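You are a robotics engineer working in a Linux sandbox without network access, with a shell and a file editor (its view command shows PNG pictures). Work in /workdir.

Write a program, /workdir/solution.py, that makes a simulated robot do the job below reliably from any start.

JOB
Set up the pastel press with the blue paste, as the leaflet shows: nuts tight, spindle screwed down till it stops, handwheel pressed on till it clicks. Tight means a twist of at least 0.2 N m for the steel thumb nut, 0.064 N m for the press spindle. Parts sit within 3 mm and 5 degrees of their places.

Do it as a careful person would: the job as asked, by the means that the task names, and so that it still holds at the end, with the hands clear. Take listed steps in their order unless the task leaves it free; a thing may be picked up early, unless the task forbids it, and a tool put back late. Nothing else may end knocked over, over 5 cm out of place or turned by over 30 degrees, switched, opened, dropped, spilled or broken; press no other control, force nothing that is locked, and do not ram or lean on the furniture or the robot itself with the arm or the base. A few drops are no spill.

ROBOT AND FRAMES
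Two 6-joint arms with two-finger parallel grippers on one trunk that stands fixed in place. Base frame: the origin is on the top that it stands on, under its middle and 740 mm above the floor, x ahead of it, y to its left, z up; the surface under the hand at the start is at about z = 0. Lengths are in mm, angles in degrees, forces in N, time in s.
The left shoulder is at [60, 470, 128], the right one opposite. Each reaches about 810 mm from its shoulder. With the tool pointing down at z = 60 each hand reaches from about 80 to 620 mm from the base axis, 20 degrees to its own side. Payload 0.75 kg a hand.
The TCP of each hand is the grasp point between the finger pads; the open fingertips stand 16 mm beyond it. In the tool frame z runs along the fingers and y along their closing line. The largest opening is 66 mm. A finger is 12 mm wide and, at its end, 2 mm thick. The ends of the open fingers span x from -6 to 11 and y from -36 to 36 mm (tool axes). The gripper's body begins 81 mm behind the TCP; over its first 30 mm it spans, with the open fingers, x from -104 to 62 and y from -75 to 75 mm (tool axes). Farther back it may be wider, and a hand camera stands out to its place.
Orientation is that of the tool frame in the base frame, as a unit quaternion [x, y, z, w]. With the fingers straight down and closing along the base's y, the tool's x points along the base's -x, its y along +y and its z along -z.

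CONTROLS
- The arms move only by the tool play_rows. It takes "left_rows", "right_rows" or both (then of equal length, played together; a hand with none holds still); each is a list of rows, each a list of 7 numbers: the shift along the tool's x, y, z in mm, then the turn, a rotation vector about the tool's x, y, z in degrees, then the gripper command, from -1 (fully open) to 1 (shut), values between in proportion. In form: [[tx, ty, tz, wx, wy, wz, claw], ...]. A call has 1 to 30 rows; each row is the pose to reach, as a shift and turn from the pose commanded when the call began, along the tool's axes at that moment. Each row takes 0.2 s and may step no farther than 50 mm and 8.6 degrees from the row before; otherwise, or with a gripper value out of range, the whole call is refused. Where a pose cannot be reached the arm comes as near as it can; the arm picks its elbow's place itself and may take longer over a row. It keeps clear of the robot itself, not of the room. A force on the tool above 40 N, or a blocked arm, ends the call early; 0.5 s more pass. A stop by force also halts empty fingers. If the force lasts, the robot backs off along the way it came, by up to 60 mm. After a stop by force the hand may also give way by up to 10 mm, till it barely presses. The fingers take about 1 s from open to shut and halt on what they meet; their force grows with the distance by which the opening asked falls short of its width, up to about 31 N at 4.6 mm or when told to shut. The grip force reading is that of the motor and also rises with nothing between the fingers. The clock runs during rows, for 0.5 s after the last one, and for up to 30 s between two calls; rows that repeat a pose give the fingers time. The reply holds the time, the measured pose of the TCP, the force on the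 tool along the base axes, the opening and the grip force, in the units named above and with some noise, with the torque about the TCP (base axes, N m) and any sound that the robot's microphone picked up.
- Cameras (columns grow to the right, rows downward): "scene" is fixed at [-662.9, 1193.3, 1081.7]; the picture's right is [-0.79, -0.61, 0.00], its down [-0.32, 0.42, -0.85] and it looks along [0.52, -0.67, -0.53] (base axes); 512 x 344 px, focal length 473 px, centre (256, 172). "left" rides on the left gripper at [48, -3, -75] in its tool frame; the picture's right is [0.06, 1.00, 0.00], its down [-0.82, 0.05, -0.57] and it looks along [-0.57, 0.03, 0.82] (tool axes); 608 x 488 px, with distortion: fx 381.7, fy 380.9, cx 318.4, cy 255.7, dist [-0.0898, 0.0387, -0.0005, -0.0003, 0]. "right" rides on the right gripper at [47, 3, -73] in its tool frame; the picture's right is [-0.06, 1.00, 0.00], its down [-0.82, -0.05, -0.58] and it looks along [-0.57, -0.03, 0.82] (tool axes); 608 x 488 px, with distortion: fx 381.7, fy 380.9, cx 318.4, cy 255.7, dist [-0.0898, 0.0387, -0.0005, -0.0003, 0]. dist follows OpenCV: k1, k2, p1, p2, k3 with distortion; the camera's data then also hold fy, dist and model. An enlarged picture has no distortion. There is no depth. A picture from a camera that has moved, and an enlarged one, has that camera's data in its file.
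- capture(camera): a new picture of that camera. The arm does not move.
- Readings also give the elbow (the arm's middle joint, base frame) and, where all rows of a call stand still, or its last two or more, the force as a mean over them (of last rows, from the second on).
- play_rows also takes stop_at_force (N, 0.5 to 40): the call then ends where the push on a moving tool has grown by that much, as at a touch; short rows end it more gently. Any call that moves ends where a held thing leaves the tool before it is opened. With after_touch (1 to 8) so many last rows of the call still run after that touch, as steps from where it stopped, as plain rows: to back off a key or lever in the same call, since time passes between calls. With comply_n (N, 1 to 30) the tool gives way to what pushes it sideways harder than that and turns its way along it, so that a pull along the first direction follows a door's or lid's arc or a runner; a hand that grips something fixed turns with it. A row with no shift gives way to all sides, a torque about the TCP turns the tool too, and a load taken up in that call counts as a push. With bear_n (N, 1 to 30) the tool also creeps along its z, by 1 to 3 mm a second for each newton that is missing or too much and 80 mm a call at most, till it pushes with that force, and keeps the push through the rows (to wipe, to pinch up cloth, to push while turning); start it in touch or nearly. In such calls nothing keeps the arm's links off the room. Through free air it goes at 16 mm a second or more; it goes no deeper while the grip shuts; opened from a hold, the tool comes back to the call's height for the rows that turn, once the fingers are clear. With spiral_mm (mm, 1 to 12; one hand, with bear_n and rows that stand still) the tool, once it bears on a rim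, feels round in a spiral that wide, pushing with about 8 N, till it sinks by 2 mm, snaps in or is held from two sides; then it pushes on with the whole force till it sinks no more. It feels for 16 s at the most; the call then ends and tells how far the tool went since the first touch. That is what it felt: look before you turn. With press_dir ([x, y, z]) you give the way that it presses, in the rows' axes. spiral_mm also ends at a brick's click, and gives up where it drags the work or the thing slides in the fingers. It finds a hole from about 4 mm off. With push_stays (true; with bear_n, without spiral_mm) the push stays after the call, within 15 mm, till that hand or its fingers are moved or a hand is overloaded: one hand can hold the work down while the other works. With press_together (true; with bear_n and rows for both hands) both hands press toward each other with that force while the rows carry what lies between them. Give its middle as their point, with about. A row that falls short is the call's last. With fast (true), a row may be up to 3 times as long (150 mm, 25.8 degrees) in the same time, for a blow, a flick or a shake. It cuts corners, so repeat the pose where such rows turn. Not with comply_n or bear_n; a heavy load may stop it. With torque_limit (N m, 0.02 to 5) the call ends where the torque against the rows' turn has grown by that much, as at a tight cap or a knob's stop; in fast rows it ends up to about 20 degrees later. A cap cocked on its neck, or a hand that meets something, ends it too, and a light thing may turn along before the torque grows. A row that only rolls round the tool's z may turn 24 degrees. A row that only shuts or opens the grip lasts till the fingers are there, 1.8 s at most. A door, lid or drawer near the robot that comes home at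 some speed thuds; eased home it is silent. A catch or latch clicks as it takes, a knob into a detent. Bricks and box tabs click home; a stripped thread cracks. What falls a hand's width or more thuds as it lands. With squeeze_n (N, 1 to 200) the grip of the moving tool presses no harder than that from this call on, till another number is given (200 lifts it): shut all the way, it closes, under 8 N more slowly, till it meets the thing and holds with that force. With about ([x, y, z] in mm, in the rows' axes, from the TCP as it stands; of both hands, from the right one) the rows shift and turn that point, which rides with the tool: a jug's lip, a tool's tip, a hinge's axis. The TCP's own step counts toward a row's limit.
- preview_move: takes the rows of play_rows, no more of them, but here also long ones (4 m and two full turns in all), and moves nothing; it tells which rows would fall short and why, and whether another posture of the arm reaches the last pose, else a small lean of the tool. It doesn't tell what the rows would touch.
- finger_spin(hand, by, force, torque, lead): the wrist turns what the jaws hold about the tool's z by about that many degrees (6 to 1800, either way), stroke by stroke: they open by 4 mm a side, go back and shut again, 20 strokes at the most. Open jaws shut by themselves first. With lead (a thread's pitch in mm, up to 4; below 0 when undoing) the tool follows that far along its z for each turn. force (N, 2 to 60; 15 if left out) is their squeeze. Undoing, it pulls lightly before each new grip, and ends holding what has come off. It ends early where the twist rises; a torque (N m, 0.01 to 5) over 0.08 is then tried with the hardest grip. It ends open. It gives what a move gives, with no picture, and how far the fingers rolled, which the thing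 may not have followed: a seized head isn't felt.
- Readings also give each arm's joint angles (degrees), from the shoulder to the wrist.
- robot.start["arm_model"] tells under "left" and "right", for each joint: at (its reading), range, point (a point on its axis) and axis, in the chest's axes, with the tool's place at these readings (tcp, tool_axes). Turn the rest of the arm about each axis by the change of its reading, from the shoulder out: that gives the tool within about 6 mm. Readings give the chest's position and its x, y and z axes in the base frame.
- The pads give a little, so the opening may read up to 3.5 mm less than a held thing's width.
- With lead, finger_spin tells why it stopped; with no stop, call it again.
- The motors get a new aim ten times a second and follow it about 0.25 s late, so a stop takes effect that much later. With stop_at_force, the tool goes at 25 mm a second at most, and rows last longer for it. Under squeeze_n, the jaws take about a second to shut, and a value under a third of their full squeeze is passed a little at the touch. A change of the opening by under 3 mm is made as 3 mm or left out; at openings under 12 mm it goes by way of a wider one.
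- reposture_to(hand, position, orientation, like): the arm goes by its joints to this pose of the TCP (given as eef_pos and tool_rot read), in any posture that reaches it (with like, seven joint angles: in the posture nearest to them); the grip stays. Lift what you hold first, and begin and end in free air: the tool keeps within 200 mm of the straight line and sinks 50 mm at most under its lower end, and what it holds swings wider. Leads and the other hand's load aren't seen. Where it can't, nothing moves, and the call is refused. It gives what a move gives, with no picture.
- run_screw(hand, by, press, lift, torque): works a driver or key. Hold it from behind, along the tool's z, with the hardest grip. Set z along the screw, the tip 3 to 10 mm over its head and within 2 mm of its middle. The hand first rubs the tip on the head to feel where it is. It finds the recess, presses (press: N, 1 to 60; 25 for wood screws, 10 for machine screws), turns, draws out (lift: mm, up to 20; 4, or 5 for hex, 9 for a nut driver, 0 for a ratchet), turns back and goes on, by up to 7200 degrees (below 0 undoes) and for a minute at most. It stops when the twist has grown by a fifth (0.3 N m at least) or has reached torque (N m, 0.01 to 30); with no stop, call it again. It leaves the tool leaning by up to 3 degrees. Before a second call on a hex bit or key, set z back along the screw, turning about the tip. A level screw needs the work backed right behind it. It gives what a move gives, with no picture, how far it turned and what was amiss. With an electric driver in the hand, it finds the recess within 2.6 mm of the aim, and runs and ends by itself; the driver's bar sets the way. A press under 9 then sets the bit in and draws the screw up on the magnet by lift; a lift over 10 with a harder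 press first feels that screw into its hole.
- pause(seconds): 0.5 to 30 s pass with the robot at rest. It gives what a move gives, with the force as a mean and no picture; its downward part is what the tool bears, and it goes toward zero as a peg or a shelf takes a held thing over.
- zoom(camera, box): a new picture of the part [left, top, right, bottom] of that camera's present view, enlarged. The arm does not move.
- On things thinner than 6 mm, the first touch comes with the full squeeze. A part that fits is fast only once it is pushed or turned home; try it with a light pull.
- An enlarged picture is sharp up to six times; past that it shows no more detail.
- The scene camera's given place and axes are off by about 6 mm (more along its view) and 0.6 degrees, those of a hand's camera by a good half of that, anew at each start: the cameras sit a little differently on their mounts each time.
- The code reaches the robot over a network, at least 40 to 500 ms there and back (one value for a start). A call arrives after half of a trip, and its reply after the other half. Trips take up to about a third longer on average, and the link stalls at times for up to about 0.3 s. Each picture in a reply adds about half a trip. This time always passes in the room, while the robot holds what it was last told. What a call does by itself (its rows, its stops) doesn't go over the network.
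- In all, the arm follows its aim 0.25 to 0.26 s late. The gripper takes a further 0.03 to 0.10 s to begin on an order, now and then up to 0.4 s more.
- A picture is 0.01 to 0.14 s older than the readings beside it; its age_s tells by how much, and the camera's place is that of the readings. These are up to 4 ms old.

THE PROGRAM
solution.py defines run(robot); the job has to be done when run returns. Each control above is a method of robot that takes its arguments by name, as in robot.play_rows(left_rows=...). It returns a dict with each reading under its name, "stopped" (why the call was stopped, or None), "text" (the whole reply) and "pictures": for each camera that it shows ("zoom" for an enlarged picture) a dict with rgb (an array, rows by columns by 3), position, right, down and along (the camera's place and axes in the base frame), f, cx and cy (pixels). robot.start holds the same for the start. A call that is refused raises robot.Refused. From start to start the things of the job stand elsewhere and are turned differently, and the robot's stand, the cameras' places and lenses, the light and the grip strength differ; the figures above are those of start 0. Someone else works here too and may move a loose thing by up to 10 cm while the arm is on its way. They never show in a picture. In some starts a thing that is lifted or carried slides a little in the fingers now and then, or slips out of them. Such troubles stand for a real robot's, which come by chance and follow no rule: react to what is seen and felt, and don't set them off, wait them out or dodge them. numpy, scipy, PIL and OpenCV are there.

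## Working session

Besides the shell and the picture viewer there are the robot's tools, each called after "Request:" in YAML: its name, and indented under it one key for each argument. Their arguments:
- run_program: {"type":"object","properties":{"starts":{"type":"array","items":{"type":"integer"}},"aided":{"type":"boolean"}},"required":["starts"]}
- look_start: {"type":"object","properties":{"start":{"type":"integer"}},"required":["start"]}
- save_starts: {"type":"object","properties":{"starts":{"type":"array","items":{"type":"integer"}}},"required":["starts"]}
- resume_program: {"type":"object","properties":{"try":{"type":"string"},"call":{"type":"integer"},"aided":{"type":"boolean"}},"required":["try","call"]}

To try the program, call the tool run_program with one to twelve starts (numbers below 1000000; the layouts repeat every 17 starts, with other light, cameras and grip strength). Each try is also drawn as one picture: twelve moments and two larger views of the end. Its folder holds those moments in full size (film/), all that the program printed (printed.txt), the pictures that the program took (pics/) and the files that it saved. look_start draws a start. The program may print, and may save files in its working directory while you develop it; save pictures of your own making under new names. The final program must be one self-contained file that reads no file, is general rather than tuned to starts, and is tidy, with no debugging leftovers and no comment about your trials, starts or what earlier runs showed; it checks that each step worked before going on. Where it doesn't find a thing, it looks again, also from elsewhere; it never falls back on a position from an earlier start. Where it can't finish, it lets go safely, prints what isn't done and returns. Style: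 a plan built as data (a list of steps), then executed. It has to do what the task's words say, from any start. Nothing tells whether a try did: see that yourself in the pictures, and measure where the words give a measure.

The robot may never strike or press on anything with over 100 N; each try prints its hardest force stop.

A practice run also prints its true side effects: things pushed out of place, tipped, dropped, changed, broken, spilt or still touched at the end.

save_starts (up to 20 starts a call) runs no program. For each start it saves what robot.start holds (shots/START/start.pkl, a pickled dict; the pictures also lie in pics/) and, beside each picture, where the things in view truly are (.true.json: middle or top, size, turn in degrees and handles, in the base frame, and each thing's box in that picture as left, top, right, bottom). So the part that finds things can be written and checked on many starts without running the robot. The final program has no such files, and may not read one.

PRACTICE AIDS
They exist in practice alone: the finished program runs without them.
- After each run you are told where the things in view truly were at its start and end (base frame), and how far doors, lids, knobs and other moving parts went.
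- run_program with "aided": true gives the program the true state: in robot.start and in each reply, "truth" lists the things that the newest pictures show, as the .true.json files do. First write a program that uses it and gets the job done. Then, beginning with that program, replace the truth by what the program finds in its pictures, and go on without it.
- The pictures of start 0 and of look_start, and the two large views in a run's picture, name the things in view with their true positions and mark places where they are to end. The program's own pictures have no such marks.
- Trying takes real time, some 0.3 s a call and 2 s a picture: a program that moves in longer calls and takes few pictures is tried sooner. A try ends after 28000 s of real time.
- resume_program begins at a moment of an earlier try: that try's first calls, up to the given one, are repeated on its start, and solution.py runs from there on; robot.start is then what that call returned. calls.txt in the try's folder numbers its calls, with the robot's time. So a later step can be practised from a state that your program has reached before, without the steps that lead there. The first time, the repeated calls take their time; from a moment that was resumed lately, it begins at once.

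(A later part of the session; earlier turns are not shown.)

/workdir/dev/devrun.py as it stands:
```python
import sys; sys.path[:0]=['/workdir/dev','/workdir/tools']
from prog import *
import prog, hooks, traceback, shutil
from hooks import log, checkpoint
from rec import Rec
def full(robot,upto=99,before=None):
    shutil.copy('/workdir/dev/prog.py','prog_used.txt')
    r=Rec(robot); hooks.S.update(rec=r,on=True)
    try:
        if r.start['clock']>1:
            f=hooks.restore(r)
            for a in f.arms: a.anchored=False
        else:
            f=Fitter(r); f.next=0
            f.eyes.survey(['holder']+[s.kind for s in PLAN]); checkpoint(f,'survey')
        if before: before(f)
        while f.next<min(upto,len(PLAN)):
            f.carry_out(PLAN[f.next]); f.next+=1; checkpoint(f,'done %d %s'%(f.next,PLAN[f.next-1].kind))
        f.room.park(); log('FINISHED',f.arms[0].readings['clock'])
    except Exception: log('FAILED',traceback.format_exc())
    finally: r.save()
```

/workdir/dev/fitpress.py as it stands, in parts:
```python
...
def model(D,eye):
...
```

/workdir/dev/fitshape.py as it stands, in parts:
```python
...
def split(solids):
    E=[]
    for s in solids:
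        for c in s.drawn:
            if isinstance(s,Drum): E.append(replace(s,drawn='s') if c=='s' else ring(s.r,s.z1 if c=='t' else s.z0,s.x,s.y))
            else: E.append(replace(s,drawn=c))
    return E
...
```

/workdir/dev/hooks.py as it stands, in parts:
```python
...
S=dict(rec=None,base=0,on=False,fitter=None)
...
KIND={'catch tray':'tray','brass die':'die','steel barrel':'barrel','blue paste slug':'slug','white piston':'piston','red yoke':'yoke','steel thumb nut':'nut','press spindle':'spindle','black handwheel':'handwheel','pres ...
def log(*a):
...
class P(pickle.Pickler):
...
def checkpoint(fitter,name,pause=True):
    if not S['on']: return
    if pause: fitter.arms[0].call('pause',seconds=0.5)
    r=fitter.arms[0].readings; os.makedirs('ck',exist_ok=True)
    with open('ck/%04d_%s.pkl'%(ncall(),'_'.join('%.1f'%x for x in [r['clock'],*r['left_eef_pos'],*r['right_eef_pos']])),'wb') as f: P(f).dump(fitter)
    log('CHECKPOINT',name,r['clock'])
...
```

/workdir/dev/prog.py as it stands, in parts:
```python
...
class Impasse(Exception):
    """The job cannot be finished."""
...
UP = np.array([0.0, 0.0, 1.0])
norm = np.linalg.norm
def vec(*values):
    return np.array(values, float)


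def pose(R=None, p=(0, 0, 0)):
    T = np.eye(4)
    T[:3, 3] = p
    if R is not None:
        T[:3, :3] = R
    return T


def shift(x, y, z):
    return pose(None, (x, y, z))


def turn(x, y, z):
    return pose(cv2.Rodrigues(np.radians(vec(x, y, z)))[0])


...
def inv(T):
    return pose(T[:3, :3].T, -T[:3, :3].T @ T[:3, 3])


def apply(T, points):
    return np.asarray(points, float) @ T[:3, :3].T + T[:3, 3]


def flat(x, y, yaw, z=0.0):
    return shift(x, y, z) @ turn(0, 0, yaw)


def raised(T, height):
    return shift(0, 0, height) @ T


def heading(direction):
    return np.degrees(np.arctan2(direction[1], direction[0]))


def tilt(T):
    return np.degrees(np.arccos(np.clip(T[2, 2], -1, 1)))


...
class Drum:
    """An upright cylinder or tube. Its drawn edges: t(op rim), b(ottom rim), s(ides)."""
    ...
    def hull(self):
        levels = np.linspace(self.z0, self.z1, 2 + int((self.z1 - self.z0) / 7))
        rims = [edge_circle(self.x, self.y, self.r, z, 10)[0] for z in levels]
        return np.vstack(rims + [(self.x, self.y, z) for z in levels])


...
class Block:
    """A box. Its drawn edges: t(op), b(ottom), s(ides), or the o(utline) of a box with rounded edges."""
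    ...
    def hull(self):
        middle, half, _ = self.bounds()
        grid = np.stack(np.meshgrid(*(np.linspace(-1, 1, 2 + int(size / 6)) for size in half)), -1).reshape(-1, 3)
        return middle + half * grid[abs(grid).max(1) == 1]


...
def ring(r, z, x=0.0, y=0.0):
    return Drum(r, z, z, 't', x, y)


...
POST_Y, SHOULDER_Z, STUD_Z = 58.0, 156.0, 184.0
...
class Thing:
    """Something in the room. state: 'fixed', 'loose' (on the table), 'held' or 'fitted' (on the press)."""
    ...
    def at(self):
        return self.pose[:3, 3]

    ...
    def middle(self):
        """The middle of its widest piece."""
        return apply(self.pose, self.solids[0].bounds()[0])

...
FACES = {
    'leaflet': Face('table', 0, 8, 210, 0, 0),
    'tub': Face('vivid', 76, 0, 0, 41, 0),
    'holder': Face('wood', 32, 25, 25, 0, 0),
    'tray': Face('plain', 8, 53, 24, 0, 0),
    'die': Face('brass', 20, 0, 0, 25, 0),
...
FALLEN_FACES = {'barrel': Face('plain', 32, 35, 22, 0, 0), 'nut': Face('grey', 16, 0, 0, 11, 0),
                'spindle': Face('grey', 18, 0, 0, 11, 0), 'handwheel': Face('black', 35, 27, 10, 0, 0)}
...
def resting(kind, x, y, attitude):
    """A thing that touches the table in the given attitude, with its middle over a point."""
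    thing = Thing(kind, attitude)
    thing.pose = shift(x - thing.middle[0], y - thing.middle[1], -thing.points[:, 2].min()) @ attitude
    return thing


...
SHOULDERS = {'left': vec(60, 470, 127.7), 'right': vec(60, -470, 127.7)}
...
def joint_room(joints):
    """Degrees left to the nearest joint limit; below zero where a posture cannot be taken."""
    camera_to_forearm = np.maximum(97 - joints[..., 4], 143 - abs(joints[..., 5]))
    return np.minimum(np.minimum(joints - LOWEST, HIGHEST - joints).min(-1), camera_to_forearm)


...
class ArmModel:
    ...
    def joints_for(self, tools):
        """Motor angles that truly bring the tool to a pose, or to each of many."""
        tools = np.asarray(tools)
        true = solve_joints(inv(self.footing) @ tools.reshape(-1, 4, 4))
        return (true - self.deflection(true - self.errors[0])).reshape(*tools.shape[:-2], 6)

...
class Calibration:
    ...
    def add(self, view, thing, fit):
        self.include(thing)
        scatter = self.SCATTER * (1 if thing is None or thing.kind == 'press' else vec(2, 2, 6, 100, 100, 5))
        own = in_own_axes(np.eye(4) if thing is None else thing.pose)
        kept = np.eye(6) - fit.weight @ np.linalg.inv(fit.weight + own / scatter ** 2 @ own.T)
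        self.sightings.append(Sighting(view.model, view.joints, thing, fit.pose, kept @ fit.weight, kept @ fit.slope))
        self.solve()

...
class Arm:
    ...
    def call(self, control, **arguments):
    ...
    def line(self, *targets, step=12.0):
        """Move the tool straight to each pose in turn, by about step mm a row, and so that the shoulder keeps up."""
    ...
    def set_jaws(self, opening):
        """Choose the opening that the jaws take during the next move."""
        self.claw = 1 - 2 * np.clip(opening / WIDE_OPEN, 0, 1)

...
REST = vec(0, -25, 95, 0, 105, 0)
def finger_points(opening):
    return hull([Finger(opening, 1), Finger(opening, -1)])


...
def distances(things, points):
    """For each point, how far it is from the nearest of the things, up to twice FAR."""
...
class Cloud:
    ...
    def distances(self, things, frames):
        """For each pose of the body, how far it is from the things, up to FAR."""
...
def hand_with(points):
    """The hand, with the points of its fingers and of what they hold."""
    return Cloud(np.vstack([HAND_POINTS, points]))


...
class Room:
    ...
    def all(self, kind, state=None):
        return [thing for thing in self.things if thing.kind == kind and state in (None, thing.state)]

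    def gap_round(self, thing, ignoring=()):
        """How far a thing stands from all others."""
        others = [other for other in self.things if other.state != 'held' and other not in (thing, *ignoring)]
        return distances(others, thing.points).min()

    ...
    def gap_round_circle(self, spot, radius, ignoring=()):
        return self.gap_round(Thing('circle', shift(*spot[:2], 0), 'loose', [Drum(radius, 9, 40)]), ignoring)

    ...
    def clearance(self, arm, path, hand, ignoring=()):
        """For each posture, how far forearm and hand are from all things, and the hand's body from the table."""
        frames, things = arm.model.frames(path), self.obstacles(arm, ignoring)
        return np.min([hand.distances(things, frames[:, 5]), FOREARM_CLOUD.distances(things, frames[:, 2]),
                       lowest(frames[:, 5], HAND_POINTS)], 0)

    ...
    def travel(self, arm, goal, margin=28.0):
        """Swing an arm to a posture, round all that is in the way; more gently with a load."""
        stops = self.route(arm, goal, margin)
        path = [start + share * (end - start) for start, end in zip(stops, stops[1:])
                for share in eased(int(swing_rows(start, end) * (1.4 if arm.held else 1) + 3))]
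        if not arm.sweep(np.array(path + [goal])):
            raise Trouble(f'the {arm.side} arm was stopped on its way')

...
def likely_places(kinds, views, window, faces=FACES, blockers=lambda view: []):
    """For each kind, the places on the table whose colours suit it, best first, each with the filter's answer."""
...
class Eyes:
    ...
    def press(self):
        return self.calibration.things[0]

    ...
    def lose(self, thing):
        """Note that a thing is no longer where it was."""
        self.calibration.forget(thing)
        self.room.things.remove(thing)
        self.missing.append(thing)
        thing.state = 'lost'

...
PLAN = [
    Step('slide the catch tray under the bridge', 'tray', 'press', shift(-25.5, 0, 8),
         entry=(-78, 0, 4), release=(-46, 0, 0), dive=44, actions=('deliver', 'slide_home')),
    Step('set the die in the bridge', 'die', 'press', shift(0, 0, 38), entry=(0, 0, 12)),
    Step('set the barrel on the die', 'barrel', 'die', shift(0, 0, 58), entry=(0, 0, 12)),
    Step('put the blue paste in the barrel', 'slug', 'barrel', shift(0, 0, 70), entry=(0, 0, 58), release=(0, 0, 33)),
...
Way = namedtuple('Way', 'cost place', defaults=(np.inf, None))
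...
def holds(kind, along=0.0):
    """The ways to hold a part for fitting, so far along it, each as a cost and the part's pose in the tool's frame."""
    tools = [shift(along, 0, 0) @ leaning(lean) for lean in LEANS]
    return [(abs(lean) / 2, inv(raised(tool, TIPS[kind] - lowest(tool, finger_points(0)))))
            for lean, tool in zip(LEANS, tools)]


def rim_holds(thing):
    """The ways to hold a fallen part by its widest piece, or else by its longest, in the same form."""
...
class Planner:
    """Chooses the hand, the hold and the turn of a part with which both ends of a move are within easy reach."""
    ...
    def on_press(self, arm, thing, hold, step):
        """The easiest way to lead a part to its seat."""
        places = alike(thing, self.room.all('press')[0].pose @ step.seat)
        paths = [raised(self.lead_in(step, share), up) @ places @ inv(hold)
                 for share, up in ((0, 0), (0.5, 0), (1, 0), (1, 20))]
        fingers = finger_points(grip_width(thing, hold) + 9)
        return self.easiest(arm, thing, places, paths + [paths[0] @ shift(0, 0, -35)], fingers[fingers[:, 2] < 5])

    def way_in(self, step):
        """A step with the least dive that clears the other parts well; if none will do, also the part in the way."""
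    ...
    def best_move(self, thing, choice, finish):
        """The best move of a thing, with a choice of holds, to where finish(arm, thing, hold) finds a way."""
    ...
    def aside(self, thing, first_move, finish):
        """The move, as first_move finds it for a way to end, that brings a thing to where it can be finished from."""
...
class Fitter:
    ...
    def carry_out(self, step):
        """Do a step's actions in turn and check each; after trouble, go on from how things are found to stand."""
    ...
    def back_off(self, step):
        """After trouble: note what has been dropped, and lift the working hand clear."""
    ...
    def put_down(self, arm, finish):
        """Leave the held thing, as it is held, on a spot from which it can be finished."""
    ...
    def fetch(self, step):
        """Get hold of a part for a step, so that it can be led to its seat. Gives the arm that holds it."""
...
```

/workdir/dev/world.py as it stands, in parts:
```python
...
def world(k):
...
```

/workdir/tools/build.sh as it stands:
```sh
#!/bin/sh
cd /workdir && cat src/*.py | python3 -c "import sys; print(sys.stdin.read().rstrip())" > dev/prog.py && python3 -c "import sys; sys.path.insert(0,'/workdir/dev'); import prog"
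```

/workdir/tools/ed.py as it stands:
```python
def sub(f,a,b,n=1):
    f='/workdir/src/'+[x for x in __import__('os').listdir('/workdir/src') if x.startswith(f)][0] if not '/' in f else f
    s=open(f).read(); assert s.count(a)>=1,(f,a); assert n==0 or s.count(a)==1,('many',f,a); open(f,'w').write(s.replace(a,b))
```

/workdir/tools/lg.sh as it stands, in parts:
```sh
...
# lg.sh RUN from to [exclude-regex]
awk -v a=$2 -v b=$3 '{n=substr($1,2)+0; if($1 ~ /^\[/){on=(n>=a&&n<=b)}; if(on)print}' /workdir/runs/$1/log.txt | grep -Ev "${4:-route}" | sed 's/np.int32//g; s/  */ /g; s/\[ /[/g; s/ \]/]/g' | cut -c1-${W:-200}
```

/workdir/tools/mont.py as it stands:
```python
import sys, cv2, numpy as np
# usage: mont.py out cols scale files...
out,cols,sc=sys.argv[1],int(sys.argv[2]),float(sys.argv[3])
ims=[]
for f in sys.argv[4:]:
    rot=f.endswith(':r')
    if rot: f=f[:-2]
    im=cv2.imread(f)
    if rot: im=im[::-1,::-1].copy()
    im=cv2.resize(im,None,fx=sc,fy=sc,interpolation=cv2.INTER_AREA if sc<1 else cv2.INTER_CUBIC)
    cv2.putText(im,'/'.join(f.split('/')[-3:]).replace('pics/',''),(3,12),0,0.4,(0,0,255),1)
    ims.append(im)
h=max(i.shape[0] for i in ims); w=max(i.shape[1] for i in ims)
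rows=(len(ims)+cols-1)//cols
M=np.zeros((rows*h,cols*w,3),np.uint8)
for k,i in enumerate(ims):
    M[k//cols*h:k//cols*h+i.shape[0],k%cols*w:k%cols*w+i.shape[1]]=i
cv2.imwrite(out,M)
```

View /workdir/tmp/a.png

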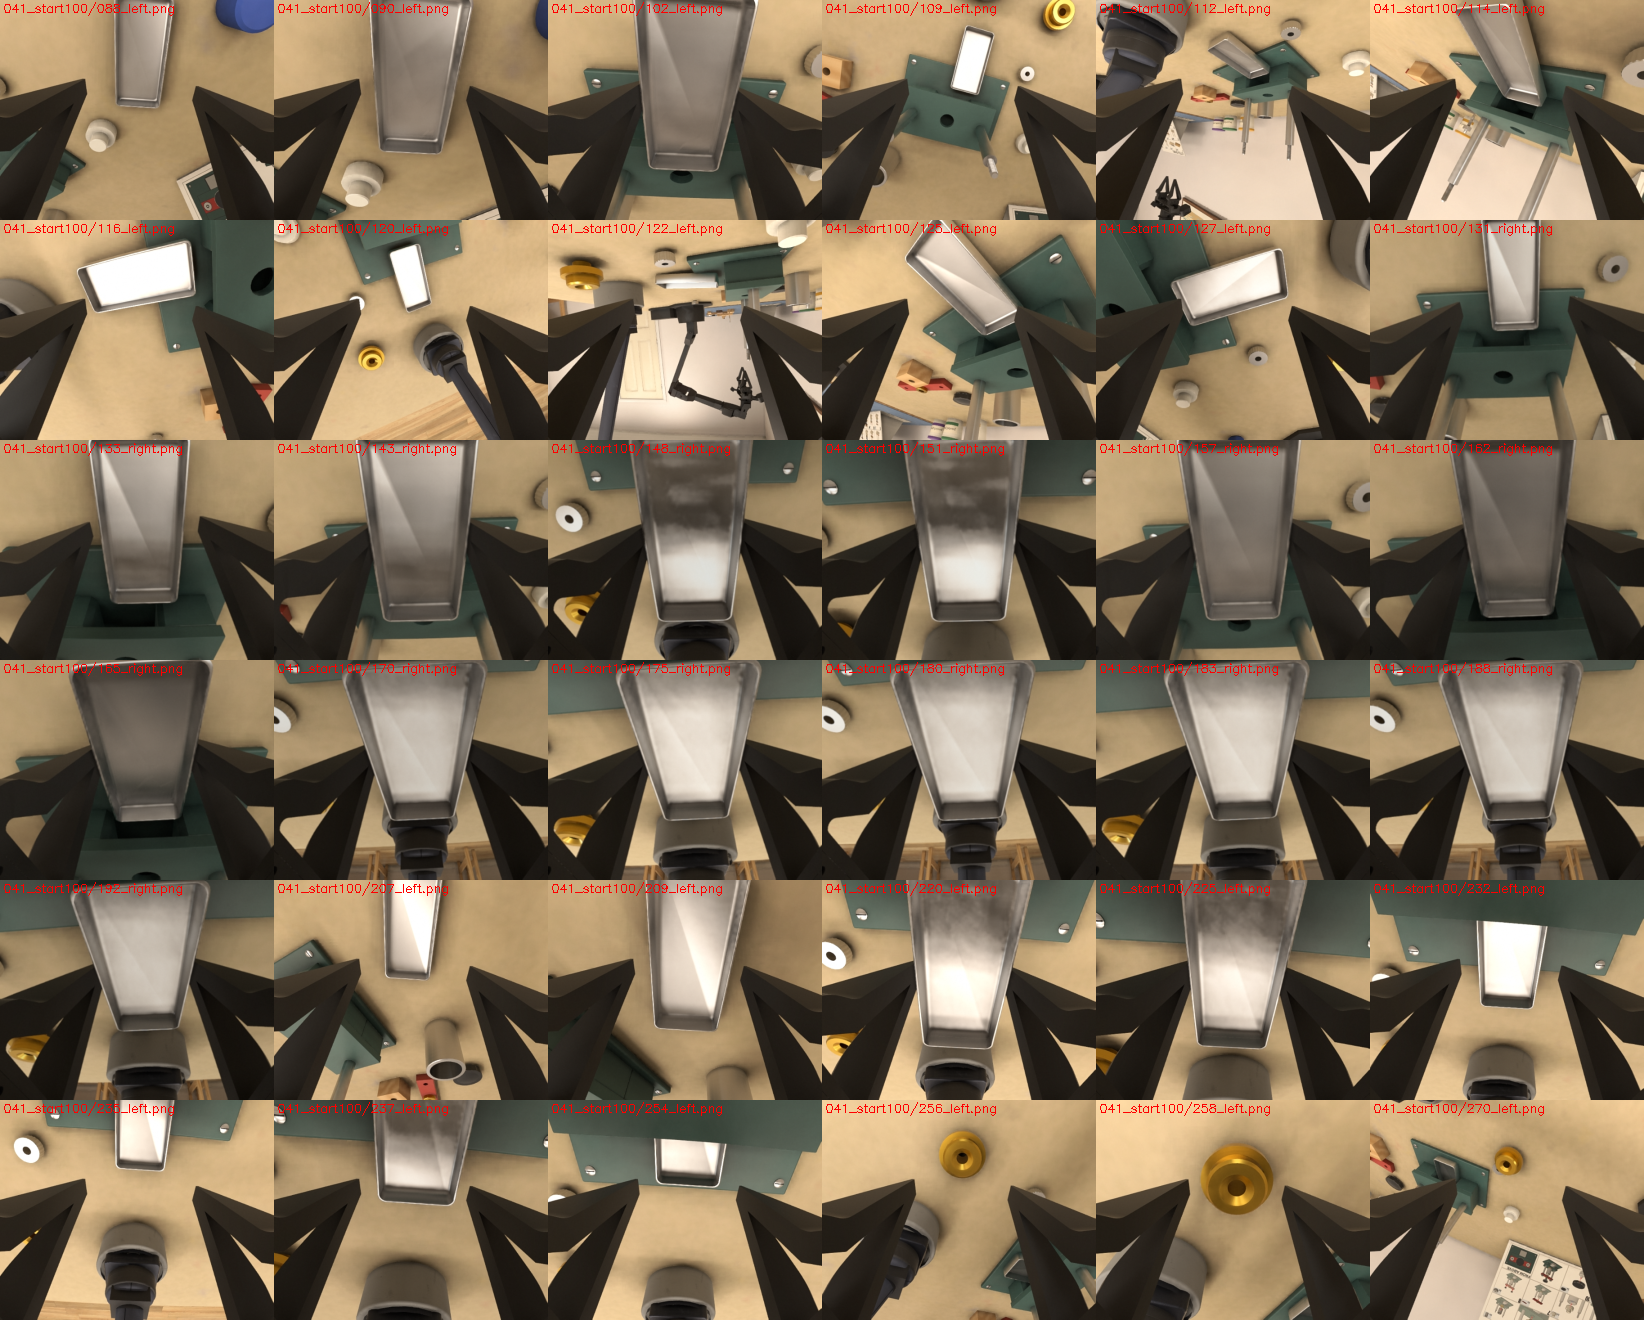

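```bash
cd /workdir && for d in runs/0{2,3,4}*; do f=$d/printed.txt; [ -f $f ] && grep -H "left the fingers" $f | sed 's/printed.txt:While trying to//; s/runs.//' | awk '{print $1, $(NF-4)}'; done | tr '\n' ';' ; echo; ls -d runs/0{2,3,4}* | wc -l; for d in runs/0{2,3,4}*; do [ -f $d/log.txt ] && grep -B4 "TROUBLE the .* has left" $d/log.txt | grep -v "^--" | sed 's/np.int32//g; s/  */ /g' | awk '{printf "%s ", $2} /TROUBLE/{print $4}' | sed "s|^|$d |"; done
```

```text
028_start9/ die;029_start11/ die;029_start14/ nut;031_start16/ die;031_start17/ yoke;031_start8/ die;031_start8/ spindle;033_start0/ barrel;033_start0/ barrel;033_start0/ nut;033_start11/ handwheel;033_start11/ handwheel;033_start14/ slug;033_start2/ yoke;033_start2/ yoke;033_start29/ nut;033_start3/ die;033_start3/ die;033_start3/ die;033_start3/ die;033_start4/ die;033_start4/ slug;033_start4/ slug;033_start4/ piston;033_start4/ yoke;034_start34/ yoke;034_start40/ yoke;034_start44/ die;035_start48/ yoke;035_start49/ barrel;035_start49/ nut;035_start50/ nut;035_start52/ die;035_start52/ die;035_start52/ barrel;035_start52/ nut;035_start56/ spindle;035_start57/ slug;038_start51/ yoke;040_start65/ spindle;041_start100/ tray;041_start100/ die;041_start105/ nut;041_start109/ nut;
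122
runs/028_start9 gripped route ! ! TROUBLE die
runs/029_start11 gripped route ! ! TROUBLE die
runs/029_start14 gripped route ! ! TROUBLE nut
runs/031_start16 reached gripped ! ! TROUBLE die
runs/031_start17 gripped route ! ! TROUBLE yoke
runs/031_start8 reached gripped ! ! TROUBLE die
runs/031_start8 reached gripped ! ! TROUBLE spindle
runs/032_start0 gripped route ! ! TROUBLE yoke
runs/032_start16 reached gripped ! ! TROUBLE slug
runs/032_start4 gripped route ! ! TROUBLE nut
runs/032_start9 reached gripped ! ! TROUBLE nut
runs/032_start9 reached gripped ! ! TROUBLE die
runs/033_start0 gripped route ! ! TROUBLE barrel
runs/033_start0 gripped route ! ! TROUBLE barrel
runs/033_start0 reached gripped ! ! TROUBLE nut
runs/033_start11 reached gripped ! ! TROUBLE handwheel
runs/033_start11 reached gripped ! ! TROUBLE handwheel
runs/033_start14 reached gripped ! ! TROUBLE slug
runs/033_start2 reached gripped ! ! TROUBLE yoke
runs/033_start2 gripped route ! ! TROUBLE yoke
runs/033_start29 reached gripped ! ! TROUBLE nut
runs/033_start3 gripped route ! ! TROUBLE die
runs/033_start3 reached gripped ! ! TROUBLE die
runs/033_start3 gripped route ! ! TROUBLE die
runs/033_start3 reached gripped ! ! TROUBLE die
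runs/033_start4 reached gripped ! ! TROUBLE die
runs/033_start4 reached gripped ! ! TROUBLE slug
runs/033_start4 reached gripped ! ! TROUBLE slug
runs/033_start4 gripped route ! ! TROUBLE piston
runs/033_start4 gripped route ! ! TROUBLE yoke
runs/034_start34 gripped route ! ! TROUBLE yoke
runs/034_start40 reached gripped ! ! TROUBLE yoke
runs/034_start44 reached gripped ! ! TROUBLE die
runs/038_start51 gripped route ! ! TROUBLE yoke
runs/040_start65 reached gripped ! ! TROUBLE spindle
```

```bash
cd /workdir && cat dev/hooks.py dev/rec.py; python3 - <<'P'
import re
for s in (103,106):
    L=[l.split() for l in open(f'/workdir/runs/041_start{s}/calls.txt')]
    t=[float(l[1]) for l in L]
    print(s,[(i+1,round(t[i]-t[i-1])) for i in range(1,len(t)) if t[i]-t[i-1]>9])
P
```

```text
"""development hooks: logging, overlays, checkpoints"""
import numpy as np, cv2, pickle, os, glob, io, time
np.set_printoptions(precision=2,suppress=True,linewidth=220)
S=dict(rec=None,base=0,on=False,fitter=None)
def ncall(): return S['base']+S['rec'].n if S['rec'] else 0
KIND={'catch tray':'tray','brass die':'die','steel barrel':'barrel','blue paste slug':'slug','white piston':'piston','red yoke':'yoke','steel thumb nut':'nut','press spindle':'spindle','black handwheel':'handwheel','press leaflet':'leaflet'}
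def log(*a):
    if a and a[0] is None:
        import prog
        th,press=a[1:]; T=[t for t in (S['rec'] and S['rec'].truth or []) if KIND.get(t['name'])==th.kind]
        if not T: return
        true=np.array([round((press.at[0]-10)/50)*50+10,round(press.at[1]/50)*50,0])
        h=prog.hull(th.solids); P=prog.shift(*true)@prog.inv(press.pose)@th.pose; mid=prog.apply(P,(0,0,h[:,2].max()/2))
        t=min(T,key=lambda t:np.linalg.norm(mid-t['centre']))
        a=('   TRUTH',th.kind,'true-believed',t['centre']-mid,'at',t['centre']-true,'yaw',t['yaw'],'tilt',t['tilt'],'believed tilt',prog.tilt(P))
    if S['on']:
        with open('log.txt','a') as f: print('[%d]'%ncall(),*[round(float(x),2) if isinstance(x,(float,np.floating)) else x for x in a],file=f)
    elif os.environ.get('V'): print(*[round(float(x),2) if isinstance(x,(float,np.floating)) else x for x in a])
def show(view,solids,place,c=(0,255,0)):
    if not S['on']: return
    import prog
    os.makedirs('ov',exist_ok=True)
    if not hasattr(view,'n'): view.n=ncall()
    f='ov/%04d.png'%view.n
    im=cv2.imread(f) if os.path.exists(f) else view.rgb[:,:,::-1].copy()
    _,px,_=view.outline(solids,place,[(view.fingers,prog.inv(view.model.mount))])
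    for u in px[::2]: cv2.circle(im,tuple(np.round(u*8).astype(int)),3,c,-1,cv2.LINE_AA,3)
    cv2.imwrite(f,im)
class P(pickle.Pickler):
    def persistent_id(s,o): return 'robot' if o is S['rec'] and o is not None else None
def loadck(f,robot=None):
    u=pickle.Unpickler(open(f,'rb')); u.persistent_load=lambda i:robot
    return u.load()
def checkpoint(fitter,name,pause=True):
    if not S['on']: return
    if pause: fitter.arms[0].call('pause',seconds=0.5)
    r=fitter.arms[0].readings; os.makedirs('ck',exist_ok=True)
    with open('ck/%04d_%s.pkl'%(ncall(),'_'.join('%.1f'%x for x in [r['clock'],*r['left_eef_pos'],*r['right_eef_pos']])),'wb') as f: P(f).dump(fitter)
    log('CHECKPOINT',name,r['clock'])
def restore(rec):
    r=rec.start; key=np.array([r['clock'],*r['left_eef_pos'],*r['right_eef_pos']])
    def d(f): return np.linalg.norm((np.array(os.path.basename(f)[:-4].split('_')[1:],float)-key)*[2,1,1,1,1,1,1])
    f=min(sorted(glob.glob('/workdir/runs/*/ck/*.pkl'),reverse=True),key=d,default=None)
    if f is None or d(f)>15: return None
    S['base']=int(os.path.basename(f)[:4]); log('restored',f,d(f))
    fit=loadck(f,rec); fit.arms[0].readings.update(r)
    import prog
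    for t in fit.room.things:
        if t.kind in prog.SHAPES: t.solids=prog.SHAPES[t.kind]
    return fit
import pickle
class Rec:
    """robot stand-in that logs every call"""
    cap=760
    def __init__(s,robot):
        s.robot=robot; s.log=[]; s.start=robot.start; s.Refused=robot.Refused; s.keep('start',{},robot.start); s.n=0; s.truth=robot.start.get('truth')
    def keep(s,name,kw,r):
        d={k:v for k,v in r.items() if k!='pictures'}
        d['pictures']={c:{a:b for a,b in p.items() if a!='rgb'} for c,p in r.get('pictures',{}).items()}
        s.log.append((name,kw,d))
    def __getattr__(s,name):
        if name.startswith('__'): raise AttributeError(name)
        def f(**kw):
            s.n+=1
            if s.n>s.cap: raise RuntimeError('call cap')
            r=getattr(s.robot,name)(**kw); s.keep(name,kw,r)
            if 'truth' in r: s.truth=r['truth']
            return r
        return f
    def save(s): pickle.dump(s.log,open('log.pkl','wb'))
103 [(22, 12), (53, 10), (66, 13), (100, 13), (123, 14), (149, 9), (237, 10)]
106 [(22, 12), (53, 12), (66, 15), (79, 21), (88, 14), (119, 13), (138, 14), (169, 9), (223, 11), (251, 9)]
```

```bash
cd /workdir && python3 - <<'P'
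for s in (103,106):
    L=[l.split() for l in open(f'/workdir/runs/041_start{s}/calls.txt')]
    print(s,''.join({'capture':'C','play_rows':'.','reposture_to':'R'}.get(l[-1],'?') for l in L))
P
ls runs/041_start103/pics/*.png | wc -l; rm -f tmp/a.png; python3 tools/mont.py tmp/a.png 8 0.33 $(ls runs/041_start106/pics/*.png | sed -n 34,57p) $(ls runs/041_start103/pics/*.png | tail -48)
```

```text
103 R.R.C.C.C.C.C.C.C.C.C.C.C.C.C.C.C..C.C.C.C.C.C.C.C.C.C.C.C.C.C.C..C.C.........C......C...C......C.C.C.C..................C..C.C.........C...C......C..C.C.........C.......C......C..C.C.........C......C.......C..C.C.........C....C.......C..C.C........C...C........C.C.C.......C.....C......C.C.C................C.C...........................................C.C.C.......C.....C......C...C.C...........C.C.............C.C...................C.C.............C.C..............C.C..............C.C.............C.C.....................C.C........................C.C..............C..C.C.........C....C.......C..C.C................C.C................................................C.C.C........C...C.....C.............C.
106 R.R.C.C.C.C.C.C.C.C.C.C.C.C.C.C.C..C.C.C.C.C.C.C.C.C.C.C.C.C.C.C..C.C..C.C.C.C..C.C.C.C..C.C..........C....C.......C.C.C.C..............C.C.C...........C......C.......C.C.C.........C.....C.....C..C.C.........C..C.......C.C..C.C.........C....C.......C..C.C..........C...C........C.C.C......C......C.....C.C.C........................................................C.C.C......C..C.....C..C.C...........C.C.....................C.C....................................................C..C.C...........C..C.....C.......C.C.C.............C.C.................C.C.............................................C.C.C.......C..C.....C...............C.
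120
```

View /workdir/tmp/a.png

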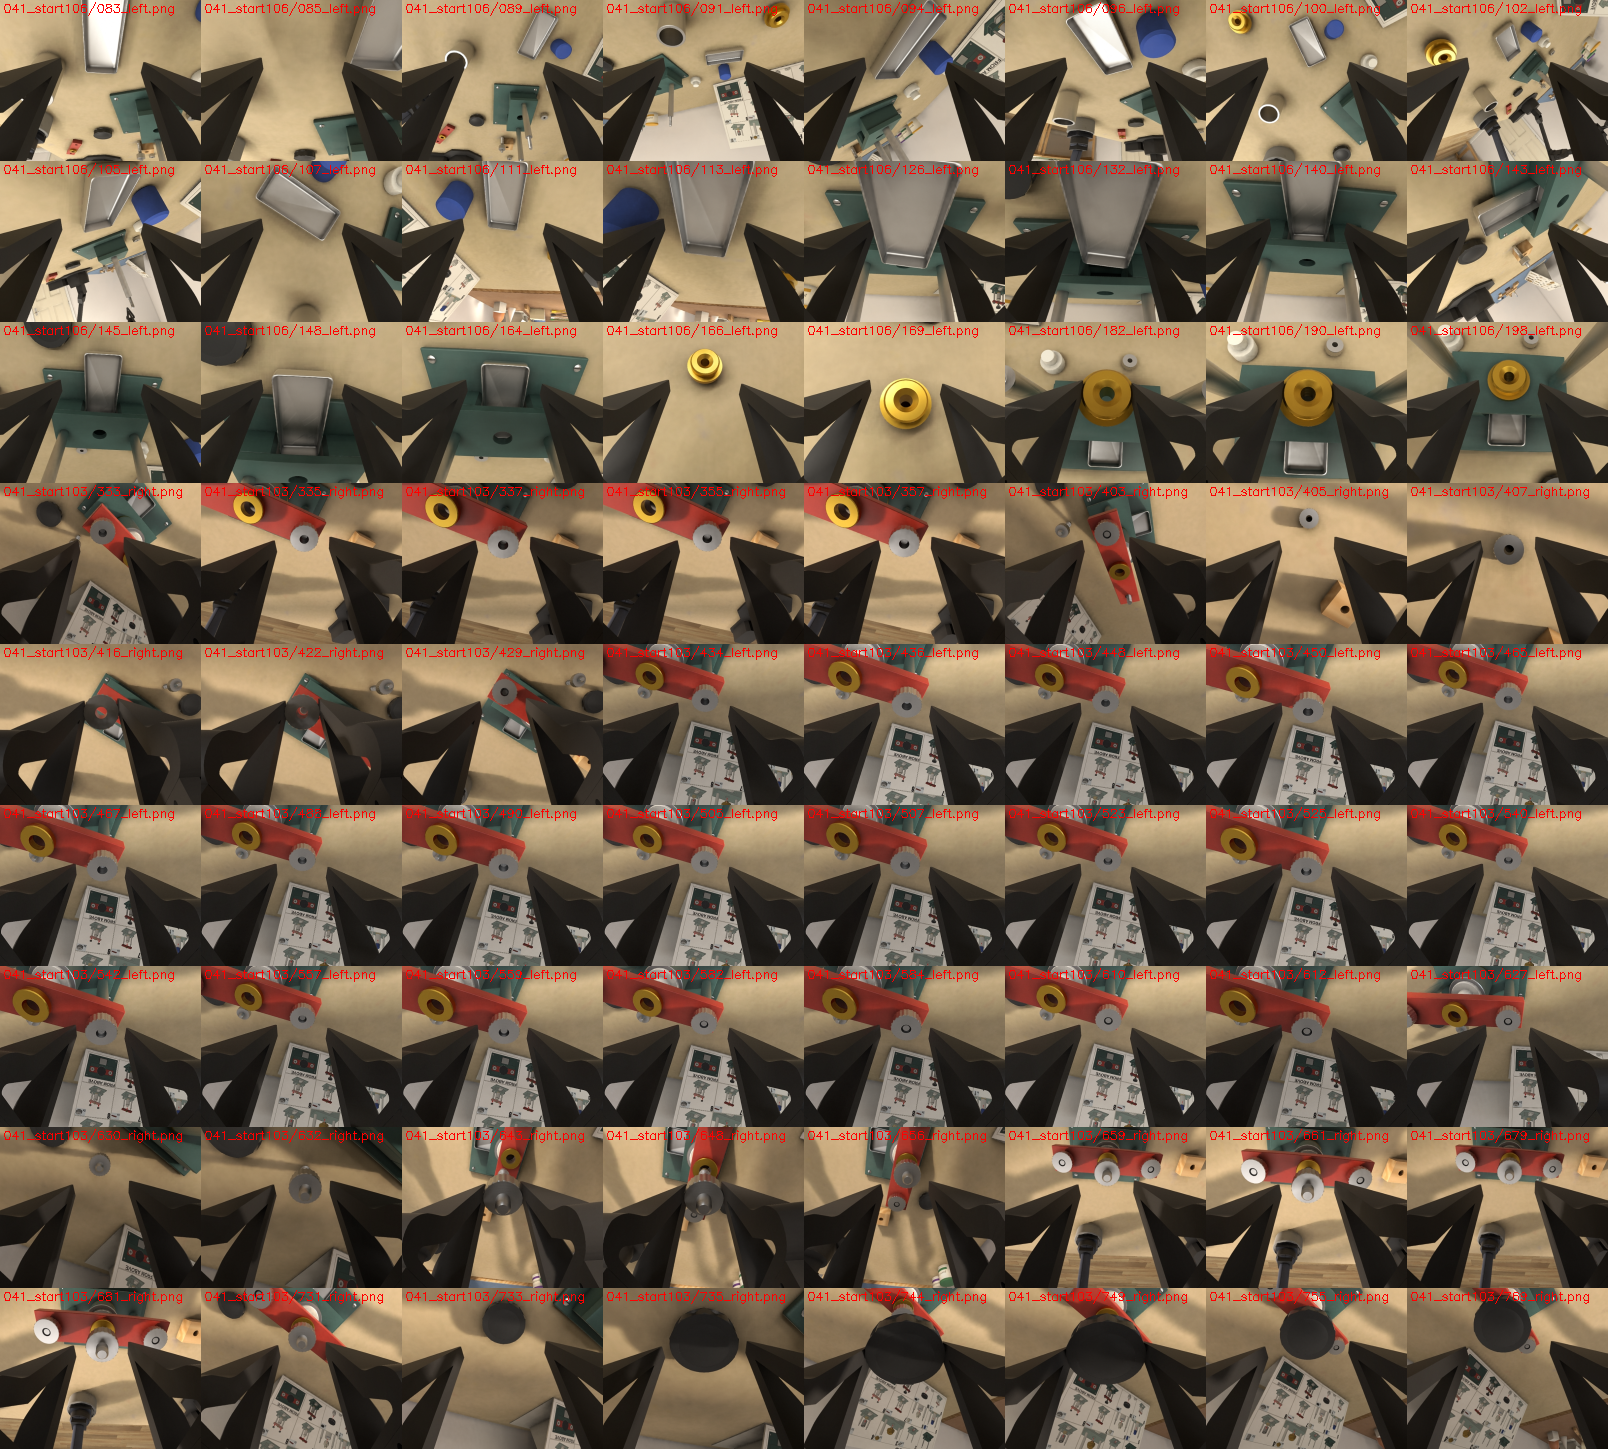

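```bash
cd /workdir && cat dev/world.py; cat > tmp/mc1.py <<'P'
import sys; sys.path.insert(0,'dev')
from world import *
import prog
class A(Arm):
    joints=property(lambda s:s.q); opening=property(lambda s:s.w)
seed=int(sys.argv[1]); rng=np.random.default_rng(seed); T0=time.time(); n=0
import collections; C=collections.Counter()
while time.time()-T0<float(sys.argv[2]):
    k=int(rng.integers(17)); arms,room=world(k); pl=Planner(room)
    for a in arms: a.__class__=A; a.q=REST; a.w=66
    i=int(rng.integers(10)); P=room.all('press')[0].pose
    for st in PLAN[:i]:
        th=room.all(st.kind,'loose')[0]; th.pose,th.state=P@st.seat,'fitted'
    st=PLAN[i]; th=room.all(st.kind,'loose')[0]; p0=th.pose
    for _ in range(50):
        d=turn(0,0,rng.uniform(0,360))[:3,0]*rng.uniform(45,100)
        th.pose=shift(*p0[:3,3]+d)@turn(0,0,rng.uniform(-25,25))@pose(p0[:3,:3])
        if room.gap_round(th)>10: break
    fin=lambda arm,thing,hold: pl.on_press(arm,thing,hold,next(s for s in (wi,*PLAN) if s.kind==thing.kind))
    wi,hind=pl.way_in(st)
    m=pl.best_move(th,holds(st.kind),fin); r='direct'
    if m.arm is None:
        t=time.time(); m=pl.aside(th,partial(pl.best_move,th,holds(st.kind)),fin); r='aside' if m.arm else 'NONE'
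        if r=='NONE':
            near=min((o for o in room.things if o is not th),key=lambda o:distances([o],th.points).min())
            print(k,st.kind,th.at[:2].round(),round(heading(th.pose[:,0])),near.kind,round(distances([near],th.points).min()),'%.1fs'%(time.time()-t),flush=True)
    C[r]+=1
print(C)
P
(python3 tmp/mc1.py 1 400 > tmp/mc1_a.txt 2>&1 &) ; python3 tmp/mc1.py 2 400 > tmp/mc1_b.txt 2>&1; sleep 20; cat tmp/mc1_a.txt tmp/mc1_b.txt
```

```text
from replay import *
import json,glob
PRESS=[(260,-100),(310,-50),(360,-100),(310,-50),(310,-50),(310,0),(360,100),(260,-150),(260,50),(310,-50),(260,-100),(310,50),(360,0),(310,-50),(360,-100),(260,0),(310,-50)]
def truths(k):
    T={}
    for f in glob.glob(f'/workdir/shots/{k}/pics/*.true.json'):
        d=json.load(open(f))
        for t in (d if isinstance(d,list) else d.get('things',d)):
            if t['name'] in KIND: T[(KIND[t['name']],*t['centre'][:2])]=t['yaw']
    for f in glob.glob(f'/workdir/runs/01[45]_start{k}/log.pkl'):
        try: L=pickle.load(open(f,'rb'))
        except Exception: continue
        for n,kw,r in L:
            for t in r.get('truth',[]):
                if t['name'] in KIND and not any(o[0]==KIND[t['name']] and norm(vec(*o[1:])-t['centre'][:2])<9 for o in T): T[(KIND[t['name']],*t['centre'][:2])]=t['yaw']
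    return [(*a,v) for a,v in T.items()]
def world(k):
    f=Fake(); f.start=pickle.load(open(f'/workdir/shots/{k}/start.pkl','rb')); readings=dict(f.start)
    arms=[Arm(s,f,readings) for s in ('left','right')]; room=Room(arms); P=flat(*PRESS[k],0)
    room.things+=[Thing('press',P,'fixed'),Thing('holder',P@shift(-25,-220,0)),Thing('wall',P,'fixed',[Block(425,900,-900,900,0,900)])]
    for t in truths(k):
        if t[0]=='leaflet':
            yaw=t[3]+90; c=apply(flat(t[1],t[2],yaw),(-96+10,0,0)); room.things.append(standing('leaflet',c[0],c[1],yaw))
        else: room.things.append(true_thing(t))
    return arms,room
11 tray [ 93. 334.] 6 arm base 11 13.8s
15 yoke [ 291. -226.] 86 holder 13 18.7s
14 yoke [ 627. -150.] 109 arm base 80 19.6s
Counter({'direct': 795, 'NONE': 3, 'aside': 1})
12 tray [154. 130.] 87 barrel 10 11.9s
5 tray [168. 335.] 24 die 11 7.6s
14 yoke [ 598. -141.] 134 arm base 80 18.0s
0 tray [261. 346.] 161 barrel 18 8.0s
Counter({'direct': 782, 'aside': 6, 'NONE': 4})
```

```bash
cd /workdir && cat > tmp/ed2.py <<'P'
import sys; sys.path.insert(0,'/workdir/tools')
from ed import sub
sub('10', "POST_Y, SHOULDER_Z, STUD_Z = 58.0, 156.0, 184.0", "POST_Y, BRIDGE_Z, SHOULDER_Z, STUD_Z = 58.0, 49.5, 156.0, 184.0")
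sub('10', "Block(-40, 40, -75, 75, 40, 49.5, 't'), ring(11.4, 49.5),", "Block(-40, 40, -75, 75, 40, BRIDGE_Z, 't'), ring(11.4, BRIDGE_Z),")
sub('10', "Drum(7.9, 49.5, SHOULDER_Z", "Drum(7.9, BRIDGE_Z, SHOULDER_Z")
sub('10', '''    """All the poses in which a thing might rest at its place, if it may have fallen over."""''', '''    """All the poses in which an upright thing might rest at its place, if it may have fallen over."""''')
sub('10', "    return [resting(thing.kind, *thing.middle[:2], attitude).pose for attitude in attitudes]",
          "    return [raised(resting(thing.kind, *thing.at[:2], attitude).pose, thing.at[2]) for attitude in attitudes]")
sub('55', """        return self.gap_round(Thing('circle', shift(*spot[:2], 0), 'loose', [Drum(radius, 9, 40)]), ignoring)
""", """        return self.gap_round(Thing('circle', shift(*spot), 'loose', [Drum(radius, 9, 40)]), ignoring)

    def floor(self, spot):
        \"\"\"How high a part at a spot rests: on the table, or on something low that is fixed to it.\"\"\"
        column = np.linspace(vec(*spot[:2], 0), vec(*spot[:2], BRIDGE_Z), 100)
        within = distances([thing for thing in self.things if thing.state == 'fixed'], column) < 0.25
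        return column[within, 2].max(initial=0)
""")
sub('70', "            if self.room.gap_round_circle(spot, radius, (thing,)) > 25:", "            if self.room.gap_round_circle((*spot, 0), radius, (thing,)) > 25:")
sub('60', """        window = np.add.outer(spot[:2], (-reach, reach))
        places = [entry for faces in (FACES, FALLEN_FACES) if kind in faces
                  for entry in likely_places([kind], views, window, faces, self.blockers)[kind]]
        places.sort(key=lambda entry: -entry[1])
        return [thing for thing, _ in places if self.room.gap_round_circle(thing.at, 6) > 0][:3]
""", """        window, rated = np.add.outer(spot[:2], (-reach, reach)), {}
        for face, level in product({FACES[kind], FALLEN_FACES.get(kind, FACES[kind])}, (0, BRIDGE_Z)):
            faces = {kind: face._replace(height=level + face.height)}
            for thing, answer in likely_places([kind], views, window, faces, self.blockers)[kind]:
                thing.pose = raised(thing.pose, self.room.floor(thing.at))
                if abs(thing.at[2] - level) < 10 and self.room.gap_round_circle(thing.at, 6) > 0:
                    rated[thing] = answer
        return sorted(rated, key=rated.get, reverse=True)[:3]
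""")
sub('70', """def grip_width(thing, hold):""", """def carrying_holds(thing):
    \"\"\"The ways to hold a part that only has to be brought elsewhere; a long one may be taken off its middle.\"\"\"
    if tilt(thing.pose) > 20:
        return rim_holds(thing)
    return [(cost + 2 * abs(along), hold) for along in ((0,) if thing.is_round else (0, -30, 30))
            for cost, hold in holds(thing.kind, along)]


def grip_width(thing, hold):""")
sub('80', """        choice = holds(thing.kind) if tilt(thing.pose) < 20 else rim_holds(thing)
        move = self.planner.aside(thing, partial(self.planner.best_move, thing, choice), finish)
""", """        move = self.planner.aside(thing, partial(self.planner.best_move, thing, carrying_holds(thing)), finish)
""")
P
python3 tmp/ed2.py && sh tools/build.sh && cat > tmp/mc2.py <<'P'
import sys; sys.path.insert(0,'dev')
from world import *
class A(Arm):
    joints=property(lambda s:s.q); opening=property(lambda s:s.w)
for k,kind,x,y,yaw in [(11,'tray',93,334,6),(15,'yoke',291,-226,86),(14,'yoke',627,-150,109),(12,'tray',154,130,87),(5,'tray',168,335,24),(14,'yoke',598,-141,134),(0,'tray',261,346,161)]:
    arms,room=world(k); pl=Planner(room)
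    for a in arms: a.__class__=A; a.q=REST; a.w=66
    i=[s.kind for s in PLAN].index(kind); P=room.all('press')[0].pose
    for st in PLAN[:i]:
        th=room.all(st.kind,'loose')[0]; th.pose,th.state=P@st.seat,'fitted'
    st=PLAN[i]; th=room.all(kind,'loose')[0]; th.pose=flat(x,y,yaw)
    wi,hind=pl.way_in(st); t=time.time()
    fin=lambda arm,thing,hold: pl.on_press(arm,thing,hold,wi)
    m=pl.aside(th,partial(pl.best_move,th,carrying_holds(th)),fin)
    print(k,kind,m.cost,m.arm and (m.arm.side,inv(m.hold)[:3,3].round(),m.end[:3,3].round(),round(tilt(m.end))),round(time.time()-t))
P
python3 tmp/mc2.py
```

```text
11 tray inf None 44
15 yoke 127.4385877214658 ('right', array([-32.,   0.,  21.]), array([415.,   0.,   0.]), 0) 9
14 yoke inf None 54
12 tray 121.4089999171419 ('left', array([34.,  0., 19.]), array([235., 225.,   0.]), 0) 7
5 tray 173.00911509662254 ('left', array([-34.,   0.,  22.]), array([100., 225.,   0.]), 0) 7
14 yoke inf None 50
0 tray 119.36971141744617 ('left', array([34.,  0., 19.]), array([280., 225.,   0.]), 0) 6
```

```bash
cd /workdir && cat >> dev/droprun.py <<'P'
def drop_on_press(f,arm,rng):
    th=arm.held; t0=arm.tool
    hand=hand_with(np.vstack([finger_points(66),apply(arm.hold,hull(th.solids))]))
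    for _ in range(400):
        spot=apply(f.eyes.press.pose,(rng.uniform(-90,50),rng.uniform(-95,95),0)); ok=False
        for h in range(110,300,15):
            tool=shift(*spot+h*UP)@turn(0,0,heading(spot-SHOULDERS[arm.side])-heading(t0[:3,3]-SHOULDERS[arm.side]))@pose(t0[:3,:3])@turn(*rng.uniform(-12,12,2),0)
            end=shift(*rng.uniform(-10,10,2),0)@tool; j=arm.model.joints_for([tool,end])
            if joint_room(j).min()>5 and f.room.clearance(arm,j,hand).min()>26 and abs(j[0]-j[1]).max()<15: ok=True; break
        if ok: break
    f.room.travel(arm,j[0]); arm.held=None; arm.set_jaws(66); arm.line(end,step=6); arm.call('pause',seconds=2)
    th.pose=arm.tool@arm.hold; f.eyes.lose(th); log('DROPPED',th.kind,apply(inv(f.eyes.press.pose),th.at)); checkpoint(f,'dropped '+th.kind)
def over_press(robot,first=('tray','die','barrel','slug','piston','yoke'),count=2):
    import traceback
    def before(f):
        rec=hooks.S['rec']; rng=np.random.default_rng(int(abs(rec.start['left_eef_pos'][0])*10))
        todo=set(rng.choice(first,count,replace=False)); rec.cap=2000
        def truth(kind):
            return [(t['centre']-f.eyes.press.at.round(),t['tilt']) for n,kw,r in rec.log[-200:] for t in r.get('truth',[]) if KIND.get(t['name'])==kind and norm((t['centre']-f.eyes.press.at)[:2])<170]
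        def recover(step):
            for attempt in range(5):
                try:
                    if attempt: f.back_off(step)
                    return f.fetch(step)
                except Trouble as t: log('TROUBLE',t)
            raise Impasse('five times')
        for i,step in enumerate(PLAN):
            f.part=None; f.next=i
            if step.kind in todo or i>5:
                drop_on_press(f,recover(step),rng); n0=rec.n; rec.cap=rec.n+90
                try: arm=recover(step); ok=True
                except (Impasse,RuntimeError) as e: ok=False; log('FAILED',e); f.eyes.missing.clear()
                rec.cap=2000
                T=[(np.round(t['centre']-f.eyes.press.at),t['tilt']) for n,kw,r in rec.log[n0:n0+14] for t in r.get('truth',[]) if KIND.get(t['name'])==step.kind]
                log('RESULT',step.kind,ok,rec.n-n0,min(T,key=lambda e:norm(e[0][:2]),default=None))
                if not ok and i<=5: break
                if not ok: f.back_off(step); continue
            if i<=5: f.carry_out(step)
            else: f.put_down(arm,lambda *_:Way(0))
        f.next=99
    full(robot,before=before)
P
cat > solution.py <<'P'
import sys; sys.path.insert(0,'/workdir/dev')
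from droprun import over_press
def run(robot): over_press(robot)
P
```

```text
(no output)
```

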